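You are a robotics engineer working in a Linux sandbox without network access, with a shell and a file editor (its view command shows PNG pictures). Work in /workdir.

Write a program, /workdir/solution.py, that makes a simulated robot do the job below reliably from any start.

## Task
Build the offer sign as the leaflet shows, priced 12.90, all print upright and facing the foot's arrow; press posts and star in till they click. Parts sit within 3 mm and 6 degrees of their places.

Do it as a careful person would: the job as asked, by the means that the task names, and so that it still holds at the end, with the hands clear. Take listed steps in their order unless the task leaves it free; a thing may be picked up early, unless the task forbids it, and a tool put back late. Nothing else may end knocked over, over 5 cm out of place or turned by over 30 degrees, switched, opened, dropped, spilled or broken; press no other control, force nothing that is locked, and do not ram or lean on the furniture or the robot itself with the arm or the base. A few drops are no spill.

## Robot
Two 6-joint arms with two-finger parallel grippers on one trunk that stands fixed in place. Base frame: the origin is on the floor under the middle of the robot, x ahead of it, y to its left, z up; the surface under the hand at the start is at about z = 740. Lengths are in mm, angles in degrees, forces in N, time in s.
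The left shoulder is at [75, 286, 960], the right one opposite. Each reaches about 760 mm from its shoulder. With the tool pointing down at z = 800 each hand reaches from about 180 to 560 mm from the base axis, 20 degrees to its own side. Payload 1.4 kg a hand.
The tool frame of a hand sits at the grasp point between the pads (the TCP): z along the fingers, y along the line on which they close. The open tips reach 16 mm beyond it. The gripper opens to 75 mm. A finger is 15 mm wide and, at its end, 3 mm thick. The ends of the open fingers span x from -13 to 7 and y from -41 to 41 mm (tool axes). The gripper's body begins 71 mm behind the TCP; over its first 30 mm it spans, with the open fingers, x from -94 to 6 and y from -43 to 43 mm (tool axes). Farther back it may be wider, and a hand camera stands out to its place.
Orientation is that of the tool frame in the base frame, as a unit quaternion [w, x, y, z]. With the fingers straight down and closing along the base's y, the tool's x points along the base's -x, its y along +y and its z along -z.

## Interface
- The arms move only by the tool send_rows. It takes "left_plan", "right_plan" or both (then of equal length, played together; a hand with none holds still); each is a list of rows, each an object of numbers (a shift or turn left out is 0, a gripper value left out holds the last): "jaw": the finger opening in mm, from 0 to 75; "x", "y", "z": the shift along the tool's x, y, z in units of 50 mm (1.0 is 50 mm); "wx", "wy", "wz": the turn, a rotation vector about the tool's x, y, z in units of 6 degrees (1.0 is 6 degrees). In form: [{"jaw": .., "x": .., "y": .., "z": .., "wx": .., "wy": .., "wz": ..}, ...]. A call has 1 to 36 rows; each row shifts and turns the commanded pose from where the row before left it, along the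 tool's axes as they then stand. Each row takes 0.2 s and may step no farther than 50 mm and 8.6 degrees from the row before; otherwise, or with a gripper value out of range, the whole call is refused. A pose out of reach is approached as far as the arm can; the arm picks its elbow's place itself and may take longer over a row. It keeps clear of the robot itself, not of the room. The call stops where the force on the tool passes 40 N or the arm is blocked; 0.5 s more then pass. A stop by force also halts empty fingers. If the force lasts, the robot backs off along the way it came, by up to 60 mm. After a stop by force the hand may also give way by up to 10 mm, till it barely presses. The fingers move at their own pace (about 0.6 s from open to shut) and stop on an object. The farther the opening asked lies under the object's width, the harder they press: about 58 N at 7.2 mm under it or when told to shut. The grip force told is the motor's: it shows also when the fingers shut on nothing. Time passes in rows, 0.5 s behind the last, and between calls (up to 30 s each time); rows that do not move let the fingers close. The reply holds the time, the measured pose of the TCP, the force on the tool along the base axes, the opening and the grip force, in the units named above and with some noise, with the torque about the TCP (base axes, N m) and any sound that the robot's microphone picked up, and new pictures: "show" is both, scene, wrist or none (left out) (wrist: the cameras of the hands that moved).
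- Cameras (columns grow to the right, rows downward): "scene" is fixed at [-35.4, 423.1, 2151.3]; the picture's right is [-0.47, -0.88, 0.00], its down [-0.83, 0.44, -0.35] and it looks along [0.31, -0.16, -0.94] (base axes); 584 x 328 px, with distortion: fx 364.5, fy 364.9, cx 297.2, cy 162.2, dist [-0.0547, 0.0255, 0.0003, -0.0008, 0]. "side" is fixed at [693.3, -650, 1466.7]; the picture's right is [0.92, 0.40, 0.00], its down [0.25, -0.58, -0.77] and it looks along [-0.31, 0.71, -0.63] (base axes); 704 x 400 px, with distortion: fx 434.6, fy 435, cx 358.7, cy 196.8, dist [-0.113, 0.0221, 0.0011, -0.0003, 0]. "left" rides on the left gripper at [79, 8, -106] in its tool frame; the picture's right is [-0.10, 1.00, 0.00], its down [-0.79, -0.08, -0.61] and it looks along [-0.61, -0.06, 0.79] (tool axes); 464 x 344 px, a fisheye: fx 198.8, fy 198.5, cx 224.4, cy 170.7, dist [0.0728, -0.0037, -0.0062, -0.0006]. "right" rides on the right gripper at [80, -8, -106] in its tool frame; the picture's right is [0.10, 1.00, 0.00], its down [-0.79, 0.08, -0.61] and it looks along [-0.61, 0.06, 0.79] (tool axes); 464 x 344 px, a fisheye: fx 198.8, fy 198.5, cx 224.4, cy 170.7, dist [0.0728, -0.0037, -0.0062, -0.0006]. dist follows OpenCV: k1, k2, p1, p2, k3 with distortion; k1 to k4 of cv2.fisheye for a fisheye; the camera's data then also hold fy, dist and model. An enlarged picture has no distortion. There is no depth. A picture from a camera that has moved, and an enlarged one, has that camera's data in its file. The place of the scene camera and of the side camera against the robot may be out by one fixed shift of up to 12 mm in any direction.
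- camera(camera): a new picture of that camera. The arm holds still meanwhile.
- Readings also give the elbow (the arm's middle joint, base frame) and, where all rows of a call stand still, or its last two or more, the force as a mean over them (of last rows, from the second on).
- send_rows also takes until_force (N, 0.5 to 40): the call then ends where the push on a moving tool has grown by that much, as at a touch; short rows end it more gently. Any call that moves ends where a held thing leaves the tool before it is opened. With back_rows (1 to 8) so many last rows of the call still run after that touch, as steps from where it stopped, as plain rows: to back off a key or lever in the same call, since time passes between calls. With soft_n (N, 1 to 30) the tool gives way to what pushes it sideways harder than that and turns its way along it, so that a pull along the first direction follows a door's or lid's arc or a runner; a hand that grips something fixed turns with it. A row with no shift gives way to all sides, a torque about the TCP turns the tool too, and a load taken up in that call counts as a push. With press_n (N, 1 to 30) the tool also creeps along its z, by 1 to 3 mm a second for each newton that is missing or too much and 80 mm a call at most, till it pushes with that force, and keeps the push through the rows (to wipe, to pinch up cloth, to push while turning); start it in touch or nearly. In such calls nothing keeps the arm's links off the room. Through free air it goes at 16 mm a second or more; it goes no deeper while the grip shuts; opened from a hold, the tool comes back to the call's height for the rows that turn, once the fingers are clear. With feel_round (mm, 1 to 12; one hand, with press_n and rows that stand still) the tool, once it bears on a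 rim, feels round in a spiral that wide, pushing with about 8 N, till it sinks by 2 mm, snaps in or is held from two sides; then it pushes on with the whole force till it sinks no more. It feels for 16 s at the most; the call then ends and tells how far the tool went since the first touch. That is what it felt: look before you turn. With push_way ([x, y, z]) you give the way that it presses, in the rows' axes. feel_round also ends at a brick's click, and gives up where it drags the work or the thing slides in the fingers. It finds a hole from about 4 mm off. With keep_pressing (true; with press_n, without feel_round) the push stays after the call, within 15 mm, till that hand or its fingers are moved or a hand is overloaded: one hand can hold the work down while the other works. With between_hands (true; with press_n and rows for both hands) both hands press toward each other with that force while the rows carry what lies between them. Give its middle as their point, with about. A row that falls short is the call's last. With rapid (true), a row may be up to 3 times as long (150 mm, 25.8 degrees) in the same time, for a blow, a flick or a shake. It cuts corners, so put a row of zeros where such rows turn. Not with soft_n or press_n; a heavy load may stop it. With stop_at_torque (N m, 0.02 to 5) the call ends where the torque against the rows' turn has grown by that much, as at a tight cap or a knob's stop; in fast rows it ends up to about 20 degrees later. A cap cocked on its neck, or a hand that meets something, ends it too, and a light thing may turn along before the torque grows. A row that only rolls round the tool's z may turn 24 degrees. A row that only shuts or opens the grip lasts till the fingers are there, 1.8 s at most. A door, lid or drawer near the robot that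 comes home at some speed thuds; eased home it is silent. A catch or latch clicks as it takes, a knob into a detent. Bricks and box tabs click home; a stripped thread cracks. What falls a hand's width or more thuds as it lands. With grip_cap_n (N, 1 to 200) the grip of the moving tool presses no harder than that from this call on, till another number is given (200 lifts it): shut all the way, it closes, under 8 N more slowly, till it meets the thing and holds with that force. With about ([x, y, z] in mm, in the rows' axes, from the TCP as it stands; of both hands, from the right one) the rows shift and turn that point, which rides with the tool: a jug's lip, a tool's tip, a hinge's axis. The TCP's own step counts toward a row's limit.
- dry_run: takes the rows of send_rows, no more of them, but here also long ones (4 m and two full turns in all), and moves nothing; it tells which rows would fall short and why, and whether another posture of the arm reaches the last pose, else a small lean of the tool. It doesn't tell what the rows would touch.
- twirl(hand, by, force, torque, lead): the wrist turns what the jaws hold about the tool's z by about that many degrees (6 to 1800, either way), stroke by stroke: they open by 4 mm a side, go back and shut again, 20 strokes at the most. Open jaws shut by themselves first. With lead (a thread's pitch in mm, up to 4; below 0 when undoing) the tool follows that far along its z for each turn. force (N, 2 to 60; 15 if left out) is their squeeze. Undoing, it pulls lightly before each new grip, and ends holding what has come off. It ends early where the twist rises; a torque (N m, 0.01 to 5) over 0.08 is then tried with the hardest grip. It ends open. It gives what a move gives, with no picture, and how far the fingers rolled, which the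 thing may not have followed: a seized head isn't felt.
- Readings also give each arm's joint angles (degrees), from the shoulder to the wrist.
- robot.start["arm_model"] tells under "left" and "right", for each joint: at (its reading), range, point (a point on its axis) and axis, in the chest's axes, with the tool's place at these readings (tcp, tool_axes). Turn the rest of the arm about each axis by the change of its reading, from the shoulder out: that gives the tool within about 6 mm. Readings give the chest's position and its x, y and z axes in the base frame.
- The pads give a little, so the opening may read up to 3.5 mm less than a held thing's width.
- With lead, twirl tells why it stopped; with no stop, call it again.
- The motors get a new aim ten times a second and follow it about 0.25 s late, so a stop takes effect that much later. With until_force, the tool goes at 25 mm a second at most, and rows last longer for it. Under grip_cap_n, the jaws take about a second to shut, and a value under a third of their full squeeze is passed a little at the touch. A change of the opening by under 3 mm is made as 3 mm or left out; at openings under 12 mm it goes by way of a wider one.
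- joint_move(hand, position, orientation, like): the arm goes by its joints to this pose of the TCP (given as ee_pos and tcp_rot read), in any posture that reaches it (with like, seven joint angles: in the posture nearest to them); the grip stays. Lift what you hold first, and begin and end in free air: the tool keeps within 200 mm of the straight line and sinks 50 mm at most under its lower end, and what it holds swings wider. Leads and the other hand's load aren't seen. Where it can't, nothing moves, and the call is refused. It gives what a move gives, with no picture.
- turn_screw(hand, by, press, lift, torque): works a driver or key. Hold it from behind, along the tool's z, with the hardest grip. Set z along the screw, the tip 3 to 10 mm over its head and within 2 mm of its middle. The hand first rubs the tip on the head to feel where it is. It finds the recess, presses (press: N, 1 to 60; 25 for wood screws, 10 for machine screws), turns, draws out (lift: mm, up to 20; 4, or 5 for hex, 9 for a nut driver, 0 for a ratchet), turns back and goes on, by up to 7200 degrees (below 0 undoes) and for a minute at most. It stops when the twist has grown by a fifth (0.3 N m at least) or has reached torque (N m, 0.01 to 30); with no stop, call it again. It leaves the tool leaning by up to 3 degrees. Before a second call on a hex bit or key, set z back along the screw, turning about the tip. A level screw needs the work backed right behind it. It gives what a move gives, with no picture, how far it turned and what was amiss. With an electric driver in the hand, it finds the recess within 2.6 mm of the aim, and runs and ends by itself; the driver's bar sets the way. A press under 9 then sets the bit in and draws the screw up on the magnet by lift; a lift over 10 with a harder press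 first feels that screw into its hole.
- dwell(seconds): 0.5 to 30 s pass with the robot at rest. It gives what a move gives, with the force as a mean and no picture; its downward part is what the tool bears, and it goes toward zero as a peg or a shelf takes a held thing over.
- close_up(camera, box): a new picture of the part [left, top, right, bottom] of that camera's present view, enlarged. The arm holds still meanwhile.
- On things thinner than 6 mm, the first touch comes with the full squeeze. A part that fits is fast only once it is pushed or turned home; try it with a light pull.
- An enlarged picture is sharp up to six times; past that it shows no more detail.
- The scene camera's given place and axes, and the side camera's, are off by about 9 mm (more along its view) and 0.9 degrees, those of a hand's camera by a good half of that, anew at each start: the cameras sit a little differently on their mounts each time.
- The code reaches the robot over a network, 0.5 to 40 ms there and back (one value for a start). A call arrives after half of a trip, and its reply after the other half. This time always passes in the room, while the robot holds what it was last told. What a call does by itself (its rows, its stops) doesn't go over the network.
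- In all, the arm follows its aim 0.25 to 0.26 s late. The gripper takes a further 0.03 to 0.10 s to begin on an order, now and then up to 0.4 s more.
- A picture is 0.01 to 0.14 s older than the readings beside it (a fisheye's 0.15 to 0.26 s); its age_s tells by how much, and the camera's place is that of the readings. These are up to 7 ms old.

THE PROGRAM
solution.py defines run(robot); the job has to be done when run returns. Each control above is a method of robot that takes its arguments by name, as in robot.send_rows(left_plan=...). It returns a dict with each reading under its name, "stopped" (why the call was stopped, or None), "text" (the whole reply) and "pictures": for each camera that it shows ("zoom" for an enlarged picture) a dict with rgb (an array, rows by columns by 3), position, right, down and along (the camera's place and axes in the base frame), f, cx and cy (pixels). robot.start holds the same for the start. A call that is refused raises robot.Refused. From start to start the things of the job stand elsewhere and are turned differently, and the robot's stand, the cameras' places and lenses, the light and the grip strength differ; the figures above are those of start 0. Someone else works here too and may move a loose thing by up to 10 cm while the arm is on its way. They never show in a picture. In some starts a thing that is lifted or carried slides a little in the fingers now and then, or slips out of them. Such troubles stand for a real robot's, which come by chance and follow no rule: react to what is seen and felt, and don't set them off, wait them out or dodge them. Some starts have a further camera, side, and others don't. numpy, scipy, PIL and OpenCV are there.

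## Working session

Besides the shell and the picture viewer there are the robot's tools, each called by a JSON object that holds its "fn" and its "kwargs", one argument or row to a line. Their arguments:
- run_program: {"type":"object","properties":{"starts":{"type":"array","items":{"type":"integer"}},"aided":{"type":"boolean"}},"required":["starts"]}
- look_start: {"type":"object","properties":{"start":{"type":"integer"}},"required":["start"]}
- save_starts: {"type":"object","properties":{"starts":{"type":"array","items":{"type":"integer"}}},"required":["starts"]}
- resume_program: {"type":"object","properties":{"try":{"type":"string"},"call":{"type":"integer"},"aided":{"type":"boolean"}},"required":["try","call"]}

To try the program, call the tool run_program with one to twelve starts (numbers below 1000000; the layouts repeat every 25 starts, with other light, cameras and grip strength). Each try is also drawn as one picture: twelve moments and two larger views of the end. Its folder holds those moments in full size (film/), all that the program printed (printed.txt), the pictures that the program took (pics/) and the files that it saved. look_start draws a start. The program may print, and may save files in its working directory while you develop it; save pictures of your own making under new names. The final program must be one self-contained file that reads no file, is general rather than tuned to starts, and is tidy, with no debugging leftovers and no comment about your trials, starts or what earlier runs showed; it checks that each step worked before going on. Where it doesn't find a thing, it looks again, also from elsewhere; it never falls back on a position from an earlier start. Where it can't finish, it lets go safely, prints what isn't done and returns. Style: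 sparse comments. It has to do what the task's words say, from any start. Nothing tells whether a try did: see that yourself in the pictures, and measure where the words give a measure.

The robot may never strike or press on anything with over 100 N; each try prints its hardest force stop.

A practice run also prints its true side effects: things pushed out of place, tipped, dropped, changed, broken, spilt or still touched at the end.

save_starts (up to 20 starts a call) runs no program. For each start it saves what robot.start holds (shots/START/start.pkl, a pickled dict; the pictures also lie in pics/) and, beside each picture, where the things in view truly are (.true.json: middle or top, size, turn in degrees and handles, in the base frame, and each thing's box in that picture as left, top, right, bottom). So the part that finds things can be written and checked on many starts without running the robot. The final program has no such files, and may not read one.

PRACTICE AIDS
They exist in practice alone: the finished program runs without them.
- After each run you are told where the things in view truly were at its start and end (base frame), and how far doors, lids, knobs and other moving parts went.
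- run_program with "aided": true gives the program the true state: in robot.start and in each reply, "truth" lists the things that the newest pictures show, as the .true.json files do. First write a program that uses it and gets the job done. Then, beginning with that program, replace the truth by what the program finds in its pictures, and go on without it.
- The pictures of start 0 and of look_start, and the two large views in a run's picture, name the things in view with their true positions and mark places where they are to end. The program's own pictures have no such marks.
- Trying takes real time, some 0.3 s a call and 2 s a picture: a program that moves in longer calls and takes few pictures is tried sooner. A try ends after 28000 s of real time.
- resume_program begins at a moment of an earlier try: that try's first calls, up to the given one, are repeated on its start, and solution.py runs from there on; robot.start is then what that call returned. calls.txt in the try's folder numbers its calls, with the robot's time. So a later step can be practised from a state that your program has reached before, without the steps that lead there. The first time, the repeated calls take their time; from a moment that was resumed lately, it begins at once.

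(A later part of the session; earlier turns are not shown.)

```bash
cd /workdir; cat src/j_rescue.py; cat ex/e6.py; cat src/dbg.py; cat mk.py
```

```text
class Job(Builder):
    def which_way(self, step, views):
        """Turns a fallen part's frame the way round that fits these views best; tells how well it fits and whether that is sure."""
        part, before, trials = step.part, step.part.local, []
        for T in step.kind.turns:
            part.local, belief = before @ T, Belief()
            belief.loosen(part, (2.5, 2.5, 2.5, 2, 2, 2), pivot=middle_of(part.shape))
            fit = Fit(belief, [(view, [part]) for view in views], self.things + self.hands())
            match = max(step.mark.match(view, part.pose, self.without(part) + self.hands()) for view in views) if step.mark else 0
            trials.append((fit.evidence(part) + 100 * max(match - 0.6, 0), match, fit.support(part), part.local))
        log('  which way', np.array([t[0] for t in trials]), np.array([100 * t[1] for t in trials]), np.array([100 * t[2] for t in trials]))
        trials.sort(key=lambda trial: -trial[0])
        score, match, support, part.local = trials[0]
        trace(Fit(Belief(), [(view, [part]) for view in views], self.things + self.hands(), 0), 'which')
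        return support, match > 0.82 if step.mark else all(score > trial[0] + 4 for trial in trials[1:])

    def places(self, step):
        """Where a part may stand inside other things: each with its parent and its pose there."""
        places = [self.homes[step.part]] if step.part in self.homes else []
        if step.way and step.way.corner is not None:
            host, seat = self.host(step)
            places += [(host, seat @ shift(z=z)) for z in np.arange(0, step.depth, 5)]
        return places

    def close_in(self, hull, part):
        """Adds near views of where the part seems to lie to the hull, and returns them."""
        views, points = [], outline(part)
        for arm, way in itertools.product(sorted(self.arms, key=lambda arm: norm(arm.base[:3, 3] - points.mean(0))),
                                          ((0, 0, 1), (-0.5, 0.9, 1), (-0.5, -0.9, 1))):
            if len(views) < 3 and self.face(arm, points, [way]):
                self.register(self.panorama(arm), 500)
                views.append(self.picture(arm, np.r_[points + 20, points - 20]).freeze())
                hull.add(views[-1], self.without(part) + self.hands())
        for arm in self.arms:
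            self.park(arm)
        return views

    def hunt(self, step):
        """Finds a part that has fallen."""
        part, hull = step.part, Hull(step.part.shape, self.things, self.table)
        for view in itertools.chain(self.overview(), *map(self.tour, self.arms)):
            hull.add(view.freeze(), self.things + self.hands())
        found = sorted(map(hull.rest, hull.seeds()), key=lambda f: -f[0])
        places = [(hull.rate((parent.pose @ local)[None])[0], parent, local) for parent, local in self.places(step)]
        score, parent, local = max(places, key=lambda place: place[0], default=(-1, None, None))
        log('hunt', part.name, ['%.2f' % f[0] for f in found], 'place %.2f' % score); keep(self, hull, 'far')
        self.things = self.things + [part]
        if score > max(found[0][0] - 0.1, 0.25):
            part.parent, part.local = parent, local
            self.belief.loosen(part, 2 * SEATED, keep=0)
            step.entered = parent not in self.blocks
            return self.fallen.discard(part)
        step.entered = False
        for _, part.local in found[:3]:
            views = self.close_in(hull, part)
            score, part.local = hull.rest(apply(part.local, middle_of(part.shape))[:2])
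            keep(self, hull, 'near')
            support = self.which_way(step, views)[0] if views else 0
            log('found', '%.2f %.2f' % (score, support), apply(part.pose, middle_of(part.shape)), 'up', 10 * part.pose[2, :3], 'true', [t['centre'] for n, T in truths().items() for t in T if part.name.split()[-1] in n and norm(apply(part.pose, middle_of(part.shape)) - t['centre']) < 60])
            if score > -0.1 and support > 0.35:
                if np.all(np.abs(delta(laid(part.shape, part.local), part.local)) < 2.5):
                    part.local = laid(part.shape, part.local)
                return self.belief.loosen(part, (2, 2, 2, 1, 1, 1), 0, middle_of(part.shape))
        self.lose(part)
        raise Trouble(f'the {part.name} has fallen and is not to be found')

    def identify(self, step):
        """Shows a part to the other hand's camera, side by side, till it is sure which way round it is held."""
        part, arm, shown = step.part, step.way.arm, []
        watcher, face = self.other(arm), step.mark.corner if step.mark else np.eye(4)
        toward = np.array([-0.4, -arm.mirror[0], 0.6])
        sides = [-(part.local @ T @ face)[:3, 1] for T in step.kind.turns]
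        for side in sides if len(sides) > 1 else ():
            if any(side @ other > 0.7 for other in shown):
                continue
            shown.append(side)
            self.park(watcher)
            q = self.stations(arm)
            H = arm.links(q)[-1]
            merit = H[:, :3, :3] @ side @ toward - np.abs(H[:, 1, 3]) / 1000 - np.abs(q - arm.q).sum(1) / 2000
            self.travel(arm, *q[np.argsort(-merit)[:4]])
            if self.face(watcher, outline(part), [arm.hand.pose[:3, :3] @ side]):
                self.check_grip(step, self.arms, outline(part), tag='show')
                before = part.local
                sure = self.which_way(step, [self.picture(eye, outline(part)) for eye in self.arms])[1]
                T = min(step.kind.turns, key=lambda T: norm(delta(before @ T, part.local)))
                part.local, step.way = before @ T, step.way._replace(grip=inv(T) @ step.way.grip)
                self.shake(step, IN_HAND, keep=0)
                if sure:
                    break
        else:
            if len(sides) > 1:
                raise Trouble(f'it is not clear which way round the {part.name} is')
        self.fallen.discard(part)

    def regrip(self, step):
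        """Gets a part, however it lies or is held, into a grip that it can be put in with."""
        part, relay = step.part, Relay(self, step)
        if part.parent not in self.hands():
            way = relay.lift(self.arms)
            if way is None:
                raise Trouble(f'no hand can take up the {part.name}')
            log('== lift', way.arm.side, way.index, 'm%.0f' % way.merit, 'tilt %.0f' % (180 - tilt_of(part.pose @ way.take)))
            self.pick(step, way)
        if part in self.fallen:
            self.identify(step)
        for _ in range(4):
            arm, (index, off) = step.way.arm, relay.nearest(inv(part.local))
            step.way = step.way._replace(index=index)
            log('  holds', arm.side, index, 'off %.1f' % off, 'direct %.0f' % relay.direct[arm][index], 'value %.0f' % relay.values[arm][index])
            if off < 9 and relay.direct[arm][index] >= relay.values[arm][index] - 5 > -np.inf:
                return
            meeting = relay.meeting(arm)
            if meeting is None:
                return
            log('== pass', meeting[1].arm.side, meeting[1].index, 'm%.0f' % meeting[1].merit)
            self.park(self.other(arm))
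            self.travel(arm, meeting[0])
            self.check_grip(step, [arm], outline(part), tag='offer')
            self.pick(step, meeting[1])

    def do(self, step):
        for _ in range(3):
            if step.part in self.fallen:
                self.regrip(step)
            way = self.choose(step)
            for remedy in (self.place_foot, lambda: self.regrip(step))[::-1 if step.part.parent in self.hands() else 1]:
                if way is None or way.merit < 0:
                    remedy()
                    way = self.choose(step)
            if way is None:
                raise Trouble(f'no hand can bring the {step.part.name} to its seat')
            if way.arm.held is step.part:
                step.way = way
            else:
                self.pick(step, way)
            eyes = self.watch(step)[0] if step.entered else self.insert(step)
            self.lower(step)
            self.let_go(step)
            step.done = self.seated(step, eyes)
            if step.done:
                return
        raise Trouble(f'the {step.part.name} does not go home')

    def retreat(self, arm):
        """Takes a hand, with the part that it may hold, out of whatever it is at."""
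        arm.relax()
        step = next((step for step in self.steps if step.part is arm.held), None)
        if arm.held is self.foot:
            self.leave(arm)
        elif step and arm.opening < 2:
            self.lose(arm.held)
            arm.held, arm.weight = None, 0.0
        elif step and step.way.corner is not None and self.depth(step) > min(0.6 * step.depth, 30) and norm(self.tip(step)[:2]) < 6:
            self.let_go(step)
        elif not arm.held and self.clearance(arm, arm.q)[0] < 10:
            arm.hold(3, jaw=min(arm.opening + 12, 75))
        for _ in range(8):
            if self.clearance(arm, arm.q, load=arm.load(), alone=bool(arm.held))[0] < 15:
                ways = np.array([[backed(arm.hand.pose, d, along) for d in (12, 25)] for along in (False, True)[:2 - bool(arm.held)]])
                free = [self.clearance(arm, arm.posture(way)).sum() + 5 * min(room(arm.posture(way[1])), 0) for way in ways]
                self.glide(arm, ways[np.argmax(free), 1], 8, free=False)

    def persist(self, action, *arguments):
        for attempt in range(TRIES):
            try:
                if attempt:
                    for arm in sorted(self.arms, key=lambda arm: bool(arm.held)):
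                        self.retreat(arm)
                    self.take_stock()
                for step in self.steps:
                    if step.part not in self.things:
                        self.hunt(step)
                return action(*arguments)
            except (Trouble, self.robot.Refused) as trouble:
                say('TROUBLE', trouble)
                if attempt == TRIES - 1:
                    raise
def run(robot):
    try:
        if 'CKS' in globals():
            j,e=resumed(robot); j.figures=e['figs']
        else:
            j=Job(robot); j.survey(); j.figures=j.persist(j.read_tiles); j.list_steps(j.figures); checkpoint(j,'survey',dict(figs=j.figures))
        if not getattr(j,'placed',0): j.take_stock(); j.persist(j.place_foot); j.placed=1
        for k,st in enumerate(j.steps):
            if not st.done: checkpoint(j,'step%d'%k,dict(figs=j.figures)); j.persist(j.do,st)
        for arm in j.arms: j.park(arm)
        say('DONE')
    except Trouble as e: say('GAVE UP',e)
    except Exception: say(traceback.format_exc()[-400:])
# ---- development only
import pickle, time, io, base64, zlib, traceback
np.set_printoptions(precision=1,suppress=True,linewidth=200)
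def overlay(view,targets,scene,scale=1.5,gap=5):
    e=Edges(view,targets,scene,[],gap)
    im=cv2.resize(view.rgb[:,:,::-1],None,fx=scale,fy=scale,interpolation=cv2.INTER_CUBIC)
    for u in e.uv: cv2.circle(im,tuple(np.rint(((u+.5)*scale-.5)*8).astype(int).tolist()),6,(255,0,255),-1,cv2.LINE_AA,3)
    return im
DBG=dict(n=0,calls=0,t=0,reply=None,truth=None,log=open('log.txt','w'))
def log(*a):
    print(f"[{DBG['calls']} {DBG['t']:.0f}s]",*a,file=DBG['log'],flush=True)
def say(*a): log(*a); print(f"[{DBG['calls']} {DBG['t']:.0f}s]",*a)
def trace(F,tag=''):
    n=DBG['n']+1
    for v,t in F.jobs:
        DBG['n']+=1; cv2.imwrite(f"o_{DBG['n']:03d}_{tag}_{v.camera.name}.jpg",overlay(v,t,F.scene),[1,88])
    seen=[t for t in dict.fromkeys(F.targets) if F.targets.count(t)>=10]
    log(f'  fit#{n}',tag,'d%.1f'%norm(F.state),' '.join('%s %.0f/%.0f'%(t.name[:4]+t.name[4:].partition(' ')[2][:1],100*F.support(t),100*F.weakest(t)) for t in seen))
_call=Cell.call
def call(self,name,**a):
    r=_call(self,name,**a); DBG['calls']+=1; DBG['t']=r.get('time_s',DBG['t']); DBG['reply']=r
    if r.get('truth'): DBG['truth']=r['truth']
    extra=[l[:250] for l in r['text'].splitlines() if l.strip() and 'allow a turn' not in l and not l.startswith(('time_s','left_','right_','chest','picture','zoom','stops so far','stopped in'))] if name!='close_up' else []
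    if r['stopped'] or extra: log('   !',name,r['stopped'],extra)
    return r
Cell.call=call
def truths():
    T={}
    for t in DBG['truth'] or []: T.setdefault(t['name'],[]).append(t)
    return T
def _globals():
    return {k:v for k,v in globals().items() if isinstance(v,(type,Shape,Kind,Frame,Print)) and (not isinstance(v,type) or v.__module__==Frame.__module__)}
def checkpoint(job,tag,extra=None):
    ids={id(v):k for k,v in _globals().items()}; ids[id(job.robot)]='robot'; ids[id(FINGERS[0])]='F0'; ids[id(FINGERS[1])]='F1'; ids.update({id(s):'L%d'%k for k,s in enumerate(LIMBS)})
    class P(pickle.Pickler):
        def persistent_id(s,o):
            if isinstance(o,np.ndarray) and o.dtype==np.uint8 and o.ndim==3: return 'rgb %d %d'%o.shape[:2]
            return ids.get(id(o))
    b=io.BytesIO(); steps=job.steps; job.steps=[]
    P(b).dump((job,dict(extra or {},t=DBG['t'],st=[{k:getattr(s,k) for k in ('part','way','entered','pressed','misses','done','allowed')} for s in steps]),DBG['calls']))
    job.steps=steps
    open(f"ck_{DBG['calls']:04d}_{tag}.b64",'w').write(base64.b64encode(zlib.compress(b.getvalue())).decode())
def restore(robot,text):
    G=_globals(); G.update(robot=robot,F0=FINGERS[0],F1=FINGERS[1],L0=LIMBS[0],L1=LIMBS[1],L2=LIMBS[2])
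    class U(pickle.Unpickler):
        def persistent_load(s,k): return np.zeros([int(v) for v in k.split()[1:]]+[3],np.uint8) if k.startswith('rgb ') else G[k]
    job,extra,DBG['calls']=U(io.BytesIO(zlib.decompress(base64.b64decode(text)))).load()
    return job,extra

def snap(j,tag):
    eyes,points=DBG['eyes']; e=eyes[-1]
    v=j.picture(e,points); DBG['n']+=1; cv2.imwrite(f"o_{DBG['n']:03d}_{tag}_{e.side}.jpg",overlay(v,j.things,j.things+j.hands()),[1,88])

def rectify(j,eyes,part):
    v=j.picture(eyes[-1],outline(part)); P=np.concatenate(part.shape.corners); lo,hi=P.min(0)-6,P.max(0)+6; k=7 if hi[0]<60 else 5
    sg=np.sign(apply(inv(part.pose),v.camera.pose[:3,3])[1])
    x,z=np.meshgrid(np.arange(lo[0],hi[0],1/k),np.arange(hi[2],lo[2],-1/k)); y=sg*(2.5 if hi[0]<60 else 9)
    im=sample(v.rgb,v.project(apply(part.pose,np.dstack([x,0*x+y,z])))[0])[:,:,::-1].copy()
    for e in part.shape.edges:
        if abs(e[:,1]-y).max()<.1: cv2.line(im,*[(int((p[0]-lo[0])*k),int((hi[2]-p[2])*k)) for p in e],(255,0,255),1)
    cv2.imwrite('rect_%s.png'%part.name.split()[-1],im)

_glide=Cell.glide
def glide(self,arm,G,*a,**k):
    _glide(self,arm,G,*a,**k); d=apply(arm.hand.pose,PAD)-apply(G,PAD)
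    if norm(d)>7: log('   glide miss',arm.side,d,'want',arm.posture(G),'q',arm.q,'lead',arm.lead(),'bias',arm.bias)
Cell.glide=glide
_seated=Job.seated
def seated(self,step,eyes):
    r=_seated(self,step,eyes)
    if DBG.get('rect') and step.part.name in DBG['rect']: rectify(self,eyes,step.part)
    return r
Job.seated=seated

def keep(j,hull,tag):
    DBG['k']=DBG.get('k',0)+1; ims=[]
    for v,m in hull.sights[-(3 if tag=='near' else 11):]:
        im=cv2.resize(v.rgb,(232,232))[:,:,::-1].astype(float); im[...,2]+=120*np.maximum(cv2.resize(m[...,0],(232,232)),0); im[...,0]+=90*(cv2.resize(m[...,0],(232,232))==0); ims.append(im.clip(0,255).astype(np.uint8))
    ims+=[0*ims[0]]*(-len(ims)%6); cv2.imwrite(f"h_{DBG['k']:02d}_{tag}.jpg",np.vstack([np.hstack(ims[k:k+6]) for k in range(0,len(ims),6)]))
    checkpoint(j,'hull%02d'%DBG['k'],dict(figs=j.figures,shape=hull.shape,views=[(cv2.imencode('.jpg',v.rgb,[1,95])[1].tobytes(),v.f,v.centre,v.camera.pose) for v,m in hull.sights],truth=DBG['truth']))

import sys,glob
parts=[open(f).read().rstrip('\n')+'\n' for f in sorted(glob.glob('/workdir/src/[a-z]_*.py'))]
for f in sys.argv[1:]:
    if f.endswith('.py'): parts.append(open('/workdir/'+f).read())
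cks=[sorted(glob.glob('/workdir/runs/'+f.replace(':','/ck_*')+'.b64'))[-1] for f in sys.argv[1:] if not f.endswith('.py')]
if cks:
    print(cks)
    parts.append('CKS='+repr([open(c).read() for c in cks])+'''
def resumed(robot):
    both=[restore(robot,c) for c in CKS]
    k=int(np.argmin([sum(norm(a.reading[:3,3]-robot.start[a.side+'_ee_pos']) for a in j.arms)+0.1*abs(e.get('t',0)-robot.start.get('time_s',0)) for j,e in both]))
    j,e=restore(robot,CKS[k]); j.list_steps(e['figs'])
    for s,d in zip(j.steps,e['st']): s.__dict__.update({k:v for k,v in d.items() if k!='allowed' or len(v)==len(s.rows)})
    return j,e
''')
open('/workdir/solution.py','w').write('\n\n'.join(parts))
compile(open('/workdir/solution.py').read(),'s','exec')
```

```bash
cd /workdir; cat src/i_build.py
```

```text
# ---------------------------------------------------------------- the job

TRIES = 4
IN_HAND, SLIP = np.array([1.5, 0.25, 1.5, 0.3, 1.0, 0.3]), np.array([2.5, 0.1, 2.5, 0.1, 2, 0.1])


class Builder(Stock):
    def look(self, eyes, points, *subjects, guesses=(), doubt=None, tag=''):
        """Fits what these cameras see round the points, provided that each group of subjects is there.

        guesses: other places to try for the first subject; doubt: makes it less sure if it is not found at once."""
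        jobs, thing = [(self.picture(eye, points), self.things) for eye in eyes], subjects[0][0]
        before = thing.local
        for tries in (500, 2500):
            trials = []
            for k, thing.local in enumerate((before, *guesses)):
                fit = self.fit(jobs, tries)
                lost = [group[0] for group in subjects if fit.support(*group) < 0.25 or fit.weakest(*group) < 0.12]
                if not lost:
                    trials.append((fit.evidence(thing) - 0.3 * fit.state @ fit.state - 4 * (k > 0), fit, fit.state))
                if not guesses: trace(fit, tag)
                fit.undo()
            if trials:
                _, fit, state = max(trials, key=lambda trial: trial[0])
                fit.move(state)
                if guesses: trace(fit, tag); log('    guesses', np.array([t[0] for t in trials]))
                return fit.accept()
            thing.local = before
            if guesses: trace(fit, tag + '_lost')
            for arm in eyes:
                self.belief.loosen(arm.hand, 2 * PLAY)
            if doubt:
                doubt()
        raise Trouble(f'the {lost[0].name} is not where it was')

    def shake(self, step, sigmas, keep=1.0):
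        """Allows for a part's play between the pads."""
        grip = step.way.grip
        self.belief.loosen(step.part, in_axes(grip, sigmas), keep, apply(grip, PAD))

    def check_grip(self, step, eyes, points, *subjects, tag=''):
        """Looks how a part sits in the hand, as it may have slid."""
        part, arm = step.part, step.way.arm
        if arm.opening < 2:
            raise Trouble(f'the {part.name} has slipped out')
        down = -arm.hand.pose[2, :3] * [1, 0, 1]
        slides = [slid * down for slid in range(8, 45, 8)] + [slid * EX for slid in (-24, -12, 12, 24) if slid * down[0] > -6]
        guesses = [M for M in (shift(*d) @ part.local for d in slides) if pinches(part.shape, inv(M))]
        self.shake(step, SLIP)
        self.look(eyes, np.r_[points, outline(part), outline(part) - 20 * EZ], [part], *subjects, guesses=guesses,
                  doubt=lambda: self.shake(step, 3 * SLIP), tag=tag)
        log('in hand', delta(inv(step.way.grip), part.local))

    def grasp(self, arm, thing, grip, width, sideways=False):
        """Shuts the hand on a thing, at a pose given in the thing's axes."""
        def goal(back=0):
            return backed(thing.pose @ grip, back, sideways)

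        def doubt():
            self.belief.loosen(thing, 3 * (SEATED if thing.parent or thing in self.fallen else LOOSE))

        if self.other(arm).held is not thing:
            self.park(self.other(arm))
        self.travel(arm, np.clip(arm.posture(clear_of(thing, goal(), 40, sideways)), LOW, HIGH), jaw=width + SPARE)
        self.belief.loosen(thing, WOBBLE * (thing.shape is TILE))
        self.look([arm], around(apply(goal(), PAD), 110), self.family([f for f in thing.chain() if f in self.things][-1]), tag='near')
        self.glide(arm, goal(24), rest=3)
        self.look([arm], around(apply(goal(), PAD), 50), [thing], doubt=doubt, tag='close')
        self.settle(arm, goal(24), 2.5, PAD, 3)
        self.glide(arm, goal(), 6, free=False)
        self.settle(arm, goal(), 1.2, PAD, 3)
        log('grasp miss', delta(goal(), arm.hand.pose))
        self.touched = thing
        arm.hold(3, jaw=0)
        log('shut', arm.opening, delta(goal(), arm.hand.pose))
        if not -2.7 < arm.opening - width < 3.5:
            raise Trouble(f'the {thing.name} is not between the fingers')

    def release(self, arm, thing, extra, sideways):
        """Opens the fingers and draws them off the thing that they are on."""
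        arm.weight = 0.0
        arm.relax()
        G = arm.hand.pose
        if arm.held.parent is arm.hand:
            arm.held.attach(None)
        arm.held = None
        arm.hold(3, jaw=min(arm.opening + extra, 75))
        self.settle(arm, G, 3, PAD, 2)
        goal = clear_of(thing, G, 30, sideways)
        self.glide(arm, goal, 8, free=False, rest=2)
        self.settle(arm, goal, 6, PAD, 3)

    def leave(self, arm, handle=None):
        """Lets go of a thing that lies on the table."""
        thing, pivot = arm.held, apply(inv(arm.held.local), PAD)
        try:
            self.release(arm, handle.thing if handle else thing, SPARE, bool(handle and handle.sideways))
        finally:
            if thing.parent is None:
                thing.local = laid(thing.shape, thing.pose)
                self.belief.loosen(thing, in_axes(inv(thing.pose), (5, 5, 0, 0, 0, 3)), 0, pivot)
        self.glide(arm, shift(z=40) @ arm.hand.pose, rest=3)
        self.look([arm], outline(*self.family(thing)), self.family(thing), tag='left')
        log(thing.name, 'at', planar(thing.pose), truths().get('sign foot', [{}])[0].get('centre'))

    def drag(self, arm, handle, path):
        """Slides the foot along a path."""
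        foot = self.foot
        self.grasp(arm, handle.thing, handle.grip, handle.width, handle.sideways)
        foot.attach(arm.hand)
        arm.held = foot
        for attempt in range(3):
            path = path if attempt == 0 else slide(planar(foot.pose), planar(path[-1]))
            q = arm.posture(path @ inv(foot.local))
            strains = np.array([sliding_strain(arm, *a) for a in zip(q, path, path[1:])])
            arm.bear(0.7 * strains[0], 4, 0)
            arm.play(q[1:], (1 + GIVE) * strains, 2)
            arm.relax()
            log('drag', planar(foot.pose), planar(path[-1]), 'tilt %.1f z %.1f' % (tilt_of(foot.pose), foot.pose[2, 3]), arm.force)
            if effort(planar(foot.pose), planar(path[-1])) < 8:
                break
        self.leave(arm, handle)

    def place_foot(self):
        """Slides the foot to where the steps that are left can be done."""
        foot = self.foot
        loose = [self.rail] * (self.rail.parent is None)
        things = self.without(*self.family(foot), *loose)
        for _ in range(7):
            holds = handles(self, foot, [post for post in self.posts if post in self.fast])
            outlook = Outlook(self, loose)
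            path = outlook.better_path(holds, things)
            log('foot goal', None if path is None else planar(path[-1]))
            if loose:
                self.clear_way(foot.pose[None] if path is None else path)
            if path is None:
                break
            arm, handle, count = best_stroke(self, path, holds, things + loose)
            if arm is None:
                raise Trouble('the foot is out of reach')
            log('stroke', arm.side, count, len(path), handle.thing.name, 'w%.2f' % handle.worth)
            self.drag(arm, handle, path[:count])
        outlook = Outlook(self, [])
        outlook.total(outlook.exact, foot.pose[None], np.zeros(1))

    def clear_way(self, path):
        """Lays the rail aside if it is in the way of the foot or of the work round it."""
        rail, step = self.rail, self.steps[-2]
        swept, last = ([Frame('foot', M, FOOT) for M in poses] for poses in (path[::-2], path[-1:]))
        distances = np.minimum(ground(swept, self.table, 99), ground(last, self.table, 99) - 20)
        sign = [Frame(f.name, path[-1] @ shift(z=-TABLE) @ f.pose, f.shape) for f in step.built]
        if ground_gaps(rail.pose, RAIL, distances) > 12 and all(step.takes(self, arm, sign)[0].max() >= min(
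                step.takes(self, arm, [])[0].max() - 2, 8) for arm in self.arms):
            return
        places = flats(np.array(list(itertools.product(range(220, 700, 20), range(-500, 560, 20), range(0, 360, 20)))))
        gap = ground_gaps(places, RAIL, np.minimum(distances - 5, ground(self.without(rail), self.table, 0)))
        places, gap = places[gap > 15], gap[gap > 15]
        options = []
        for arm in [arm for arm in self.arms if not arm.held]:
            taking, takes = step.takes(self, arm, self.without(rail))
            for k in np.argsort(-taking)[:3]:
                grip = step.kind.grips[k]
                q = arm.posture(np.stack([places @ grip, shift(z=40) @ places @ grip], axis=1))
                merit = taking[k] + ease(room(q).min(1)) + np.minimum(gap, 60) / 8 - 0.2 * np.arccos(-grip[2, 2]) / DEG
                merit -= np.abs(q[:, 0] - arm.posture(rail.pose @ takes[k])).sum(1) / 100
                for i in np.argsort(-merit)[:20]:
                    space = self.clearance(arm, q[i], 40, things=self.without(rail) + sign, alone=True).min()
                    options.append(Way(merit[i] + leeway(space / 2), arm, k, takes[k], grip, places[i], None, 0))
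        way = max(options, key=lambda way: way.merit, default=None)
        if way is None or not np.isfinite(way.merit):
            raise Trouble('there is no room to lay the rail aside')
        log('rail to', planar(way.seat), way.arm.side, way.merit)
        self.pick(step, way)
        self.travel(way.arm, way.arm.posture(shift(z=25) @ way.seat @ inv(rail.local)))
        self.check_grip(step, [way.arm], outline(rail), tag='aside')
        self.glide(way.arm, shift(z=-3) @ way.seat @ inv(rail.local), 6, free=False)
        self.leave(way.arm)

    def lose(self, part):
        part.attach(None)
        self.things = self.without(part)
        self.fallen.add(part)

    def pick(self, step, way):
        """Takes a part from where it is, be it from the other hand."""
        part, (_, arm, _, take, grip, *_) = step.part, way
        giver = self.other(arm)
        try:
            self.grasp(arm, part, take, width_in(grip, step.kind.size), step.sideways or way.seat is None)
        except Trouble:
            step.misses += 1
            if step.misses > 1 and giver.held is not part:
                self.lose(part)
            raise
        top, off = part.pose[2, 3] + 45, delta(take, inv(part.pose) @ arm.hand.pose) * [1, 0, 1, 0, 1, 0]
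        step.way, part.parent, part.local, arm.held = way, arm.hand, inv(grip @ nudge(off)), part
        self.shake(step, IN_HAND, keep=0)
        if giver.held is part:
            arm.weight = step.kind.weight
            self.release(giver, part, SPARE, True)
            return self.check_grip(step, self.arms, outline(part), tag='passed')
        if step.entered:
            return
        arm.weight, upright = step.kind.weight, arm.hand.pose
        arm.bear(0, 2, 0)
        rise = 45
        for _ in range(3):
            self.glide(arm, shift(z=rise) @ upright, 6, free=False, rest=3)
            log('lifted', arm.opening)
            self.check_grip(step, [arm], outline(part), tag='held')
            if part.pose[2, 3] > top - 9:
                return
            rise += top - part.pose[2, 3]
        raise Trouble(f'the {part.name} does not come up')

    def choose(self, step):
        offers = {arm: step.takes(self, arm, self.without(step.part)) for arm in self.arms}
        way = step.best(self, self.foot.pose, offers, self.without(step.part, *self.family(self.foot)))
        if way:
            p = apply(way.grip, PAD)
            log("==", step.part.name, way.arm.side, 'm%.0f x%.0f z%.0f yaw%.0f p%.0f r%.0f s%.0f' % (way.merit, p[0], p[2], np.degrees(np.arctan2(-way.grip[0, 1], way.grip[1, 1])), np.degrees(np.arccos(-way.grip[2, 2])), norm(delta(way.take, way.grip)[3:]), way.short), way.corner)
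        return way

    def host(self, step):
        """What a part goes into, and its seat in that thing's axes."""
        host = self.cassette if step.kind is TILE_KIND else self.rail if step.kind is STAR_KIND else self.foot
        return host, inv(self.seats.get(host, np.eye(4))) @ step.way.seat

    def mouth(self, step):
        """The part's pose as its end is level with the mouth that it enters."""
        host, seat = self.host(step)
        return host.pose @ seat @ shift(z=step.depth)

    def over(self, step, height, aside=1.0, lean=1.0, twist=0.0, x=0.0):
        """The hand's pose that holds the part over its mouth."""
        swing = shift(x) @ turn(z=twist, about=step.corner())
        return self.mouth(step) @ swing @ leaned(step.kind, step.way.corner, height, aside, lean) @ inv(step.part.local)

    def tip(self, step):
        """How far the leading corner is beyond the two walls that it is to meet, and how deep in the mouth."""
        signs = step.way.corner
        return (apply(inv(self.mouth(step)) @ step.part.pose, step.corner()) - step.corner()) * np.r_[signs + (signs == 0), -1]

    def depth(self, step):
        return -delta(self.mouth(step), step.part.pose)[2]

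    def watch(self, step):
        """Brings the other hand's camera to bear on the mouth; tells the cameras that see it and the points to look at."""
        arm, watcher = step.way.arm, self.other(step.way.arm)
        half = np.maximum(step.part.shape.boxes[0][1] * [1, 1, 0], 18) + 12
        points = apply(self.mouth(step), half * np.array(list(itertools.product((-1, 1), repeat=3))))
        busy = arm.posture(np.array([self.over(step, step.way.short - step.depth, 0, 0), self.over(step, 0)]))
        side = arm.hand.pose[:3, 1] * [1, 1, 0]
        return [arm] + [watcher] * self.face(watcher, points, [side + 0.55 * EZ, -side + 0.55 * EZ], busy), points

    def hover(self, step, eyes, points, height, tolerance):
        """Brings the part's leading corner to a place over the mouth, by sight."""
        arm, part = step.way.arm, step.part
        for _ in range(3):
            tip = apply(part.local, step.corner())
            self.glide(arm, self.over(step, height), 5, free=False)
            miss = self.settle(arm, self.over(step, height), tolerance / 2, tip, 5)
            arm.hold(2)
            before = self.tip(step)
            self.look(eyes, np.r_[points, around(apply(arm.hand.pose, tip), 10)], [part], doubt=lambda: self.shake(step, 2 * SLIP), tag='mouth')
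            off = apply(arm.hand.pose, tip) - apply(self.over(step, height), tip)
            log('hover', height, 'miss %.1f' % miss, 'seen', self.tip(step) - before, 'at', self.tip(step), 'hand', delta(inv(step.way.grip), part.local))
            if norm(off[:2]) < tolerance:
                break

    def guide(self, step, *stages):
        """Leads the part through stages: rows, height, share of the way aside and of the lean, twist, pull to each wall, push down."""
        arm, M = step.way.arm, self.mouth(step)
        rows = np.concatenate([np.linspace(a[1:], b[1:], b[0] + 1)[1:] for a, b in zip(stages, stages[1:])])
        G = np.array([self.over(step, *row[:4]) for row in rows])
        q, tip = arm.posture(G), spread(G @ step.part.local, step.corner()[None] * rows[-1, 2])[:, 0]
        forces = np.c_[rows[:, 4:6] * step.way.corner, -rows[:, 6]] @ M[:3, :3].T
        arm.play(q, arm.strain(forces, tip, q=q))
        log('  guide', *['%g' % v for v in stages[-1][1:]], self.tip(step), delta(M, step.part.pose)[3:])
        return self.tip(step)

    def enter(self, step):
        """Sets the leading corner into the mouth, draws it to the walls and stands the part up; tells if it went in."""
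        above = (0, 6, 1, 1, 0, 0, 0, 0)
        if not step.kind.lean[1]:
            tip = self.guide(step, above, (6, -5, 1, 1, 0, 0, 0, 0), (5, -5, 0, 1, 0, 0.8, 0, 0), (8, -8, 0, 0, 0, 0.8, 0, 1))
            return self.depth(step) > 4.5 and np.abs(tip[:2]).max() < 5
        stage, pull = (2, -3, 1, 1, 0, 0, 0, 1.5), np.array([1.0, 1.0])
        tip = self.guide(step, above, (6, -3, 1, 1, 0, 0, 0, 0), stage)
        for _ in range(3):
            if tip[2] < -3 or tip[:2].max() > 4 or np.any(tip[:2] < -4 - np.array(step.kind.aside)):
                return False
            lightly, firmly = (5, -2, 0, 1, 0, *pull, 0.3), (3, -6, 0, 1, 0, *pull, 2)
            tip, stage = self.guide(step, stage, lightly, firmly), firmly
            if tip[2] > 3:
                break
            pull += 0.8 * (tip[:2] < 0)
        if np.abs(tip[:2]).max() > 4.5:
            return False
        tip = self.guide(step, stage, (8, -7, 0, 0, 0, 0.8, 0.8, 2.5))
        for twist in (2, -2):
            if tip[2] < 5:
                tip = self.guide(step, *[(4, -8, 0, 0, t, 0.6, 0.6, 2) for t in (0, twist, 0)])
        return tip[2] > 5 and np.abs(tip[:2]).max() < 5

    def insert(self, step):
        """Carries the part to its mouth and starts it in; tells the cameras that watch."""
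        arm, (x, height) = step.way.arm, step.lane[0]
        self.travel(arm, np.clip(arm.posture(self.over(step, height, x=x)), LOW - 2, HIGH + 2))
        eyes, points = self.watch(step)
        for attempt in range(4):
            self.check_grip(step, eyes, points, self.family(self.foot), tag='hover')
            if len(step.lane) > 1:
                for x, height in step.lane[attempt > 0:]:
                    self.glide(arm, self.over(step, height, x=x), 5, free=False)
                    self.settle(arm, self.over(step, height, x=x), 2, tries=3)
                self.hover(step, eyes, points, height - 4, 2)
            self.hover(step, eyes, points, 6, 1.5)
            if self.enter(step):
                return eyes
            arm.relax()
            self.glide(arm, shift(z=20) @ arm.hand.pose, 5, free=False, rest=3)
        raise Trouble(f'the {step.part.name} does not go in')

    def lower(self, step):
        """Takes the part down as far as the hand can, and presses it till it clicks if it is to."""
        arm, part, short = step.way.arm, step.part, step.way.short
        start, end = -self.depth(step), short - step.depth
        self.guide(step, (0, start, 0, 0, 0, 0, 0, 1), (3 + int(abs(end - start) / 6), end, 0, 0, 0, 0, 0, 0.5),
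                   (3, end, 0, 0, 0, 0, 0, 0 if short else 3))
        for force in (8, 13, 17, 20, 23, 26) if step.kind.clicks else ():
            strain = arm.strain(-force * EZ, part.pose[:3, 3])
            if part in self.fast or not arm.can_bear(strain) or gaps(*arm.balls(arm.q + strain), [STAND], floor=0)[0] < -5:
                break
            arm.bear(strain, 3, 2)
            step.pressed += force == 23
            log('press', force, strain, part in self.fast)
        if step.pressed > 1 and part not in self.fast:
            self.tug(step)

    def tug(self, step):
        """Tries with a light pull whether a part is fast that was not heard to click."""
        arm = step.way.arm
        arm.relax()
        before = self.depth(step)
        arm.bear(arm.strain(6 * EZ, step.part.pose[:3, 3]), 3, 3)
        log('tug', before, self.depth(step))
        if self.depth(step) > before - 4:
            self.fast.add(step.part)
        arm.bear(arm.strain(-3 * EZ, step.part.pose[:3, 3]), 4, 2)

    def let_go(self, step):
        part, (host, _) = step.part, self.host(step)
        step.entered, step.allowed = True, np.all(step.seats == step.way.seat, axis=(1, 2))
        self.seats[part] = step.way.seat
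        try:
            self.release(step.way.arm, part, 12, step.sideways)
        finally:
            if part.parent is None:
                part.attach(host)
                self.belief.loosen(part, SEATED, keep=0)

    def seated(self, step, eyes):
        """Looks whether a part that was let go has come down on its seat."""
        part, (_, seat) = step.part, self.host(step)
        guesses = [seat @ shift(z=z) for z in np.arange(delta(seat, part.local)[2], 2, -5)] * (part not in self.fast)
        part.local = seat
        self.belief.loosen(part, SEATED / 8 if part in self.fast else SEATED + [0, 0, 0.7, 0, 0, 0] + WOBBLE * (part.shape is TILE), keep=0)
        self.look(eyes, outline(part), [part], guesses=guesses, doubt=lambda: self.belief.loosen(part, 4 * SEATED), tag='seated')
        off = delta(self.foot.pose @ step.way.seat, part.pose)
        log('seated', off, delta(seat, part.local))
        return part in self.fast if step.kind.clicks else min(off[2], delta(seat, part.local)[2] + 1) < 2.5 and norm(off[3:]) < 5.5
```

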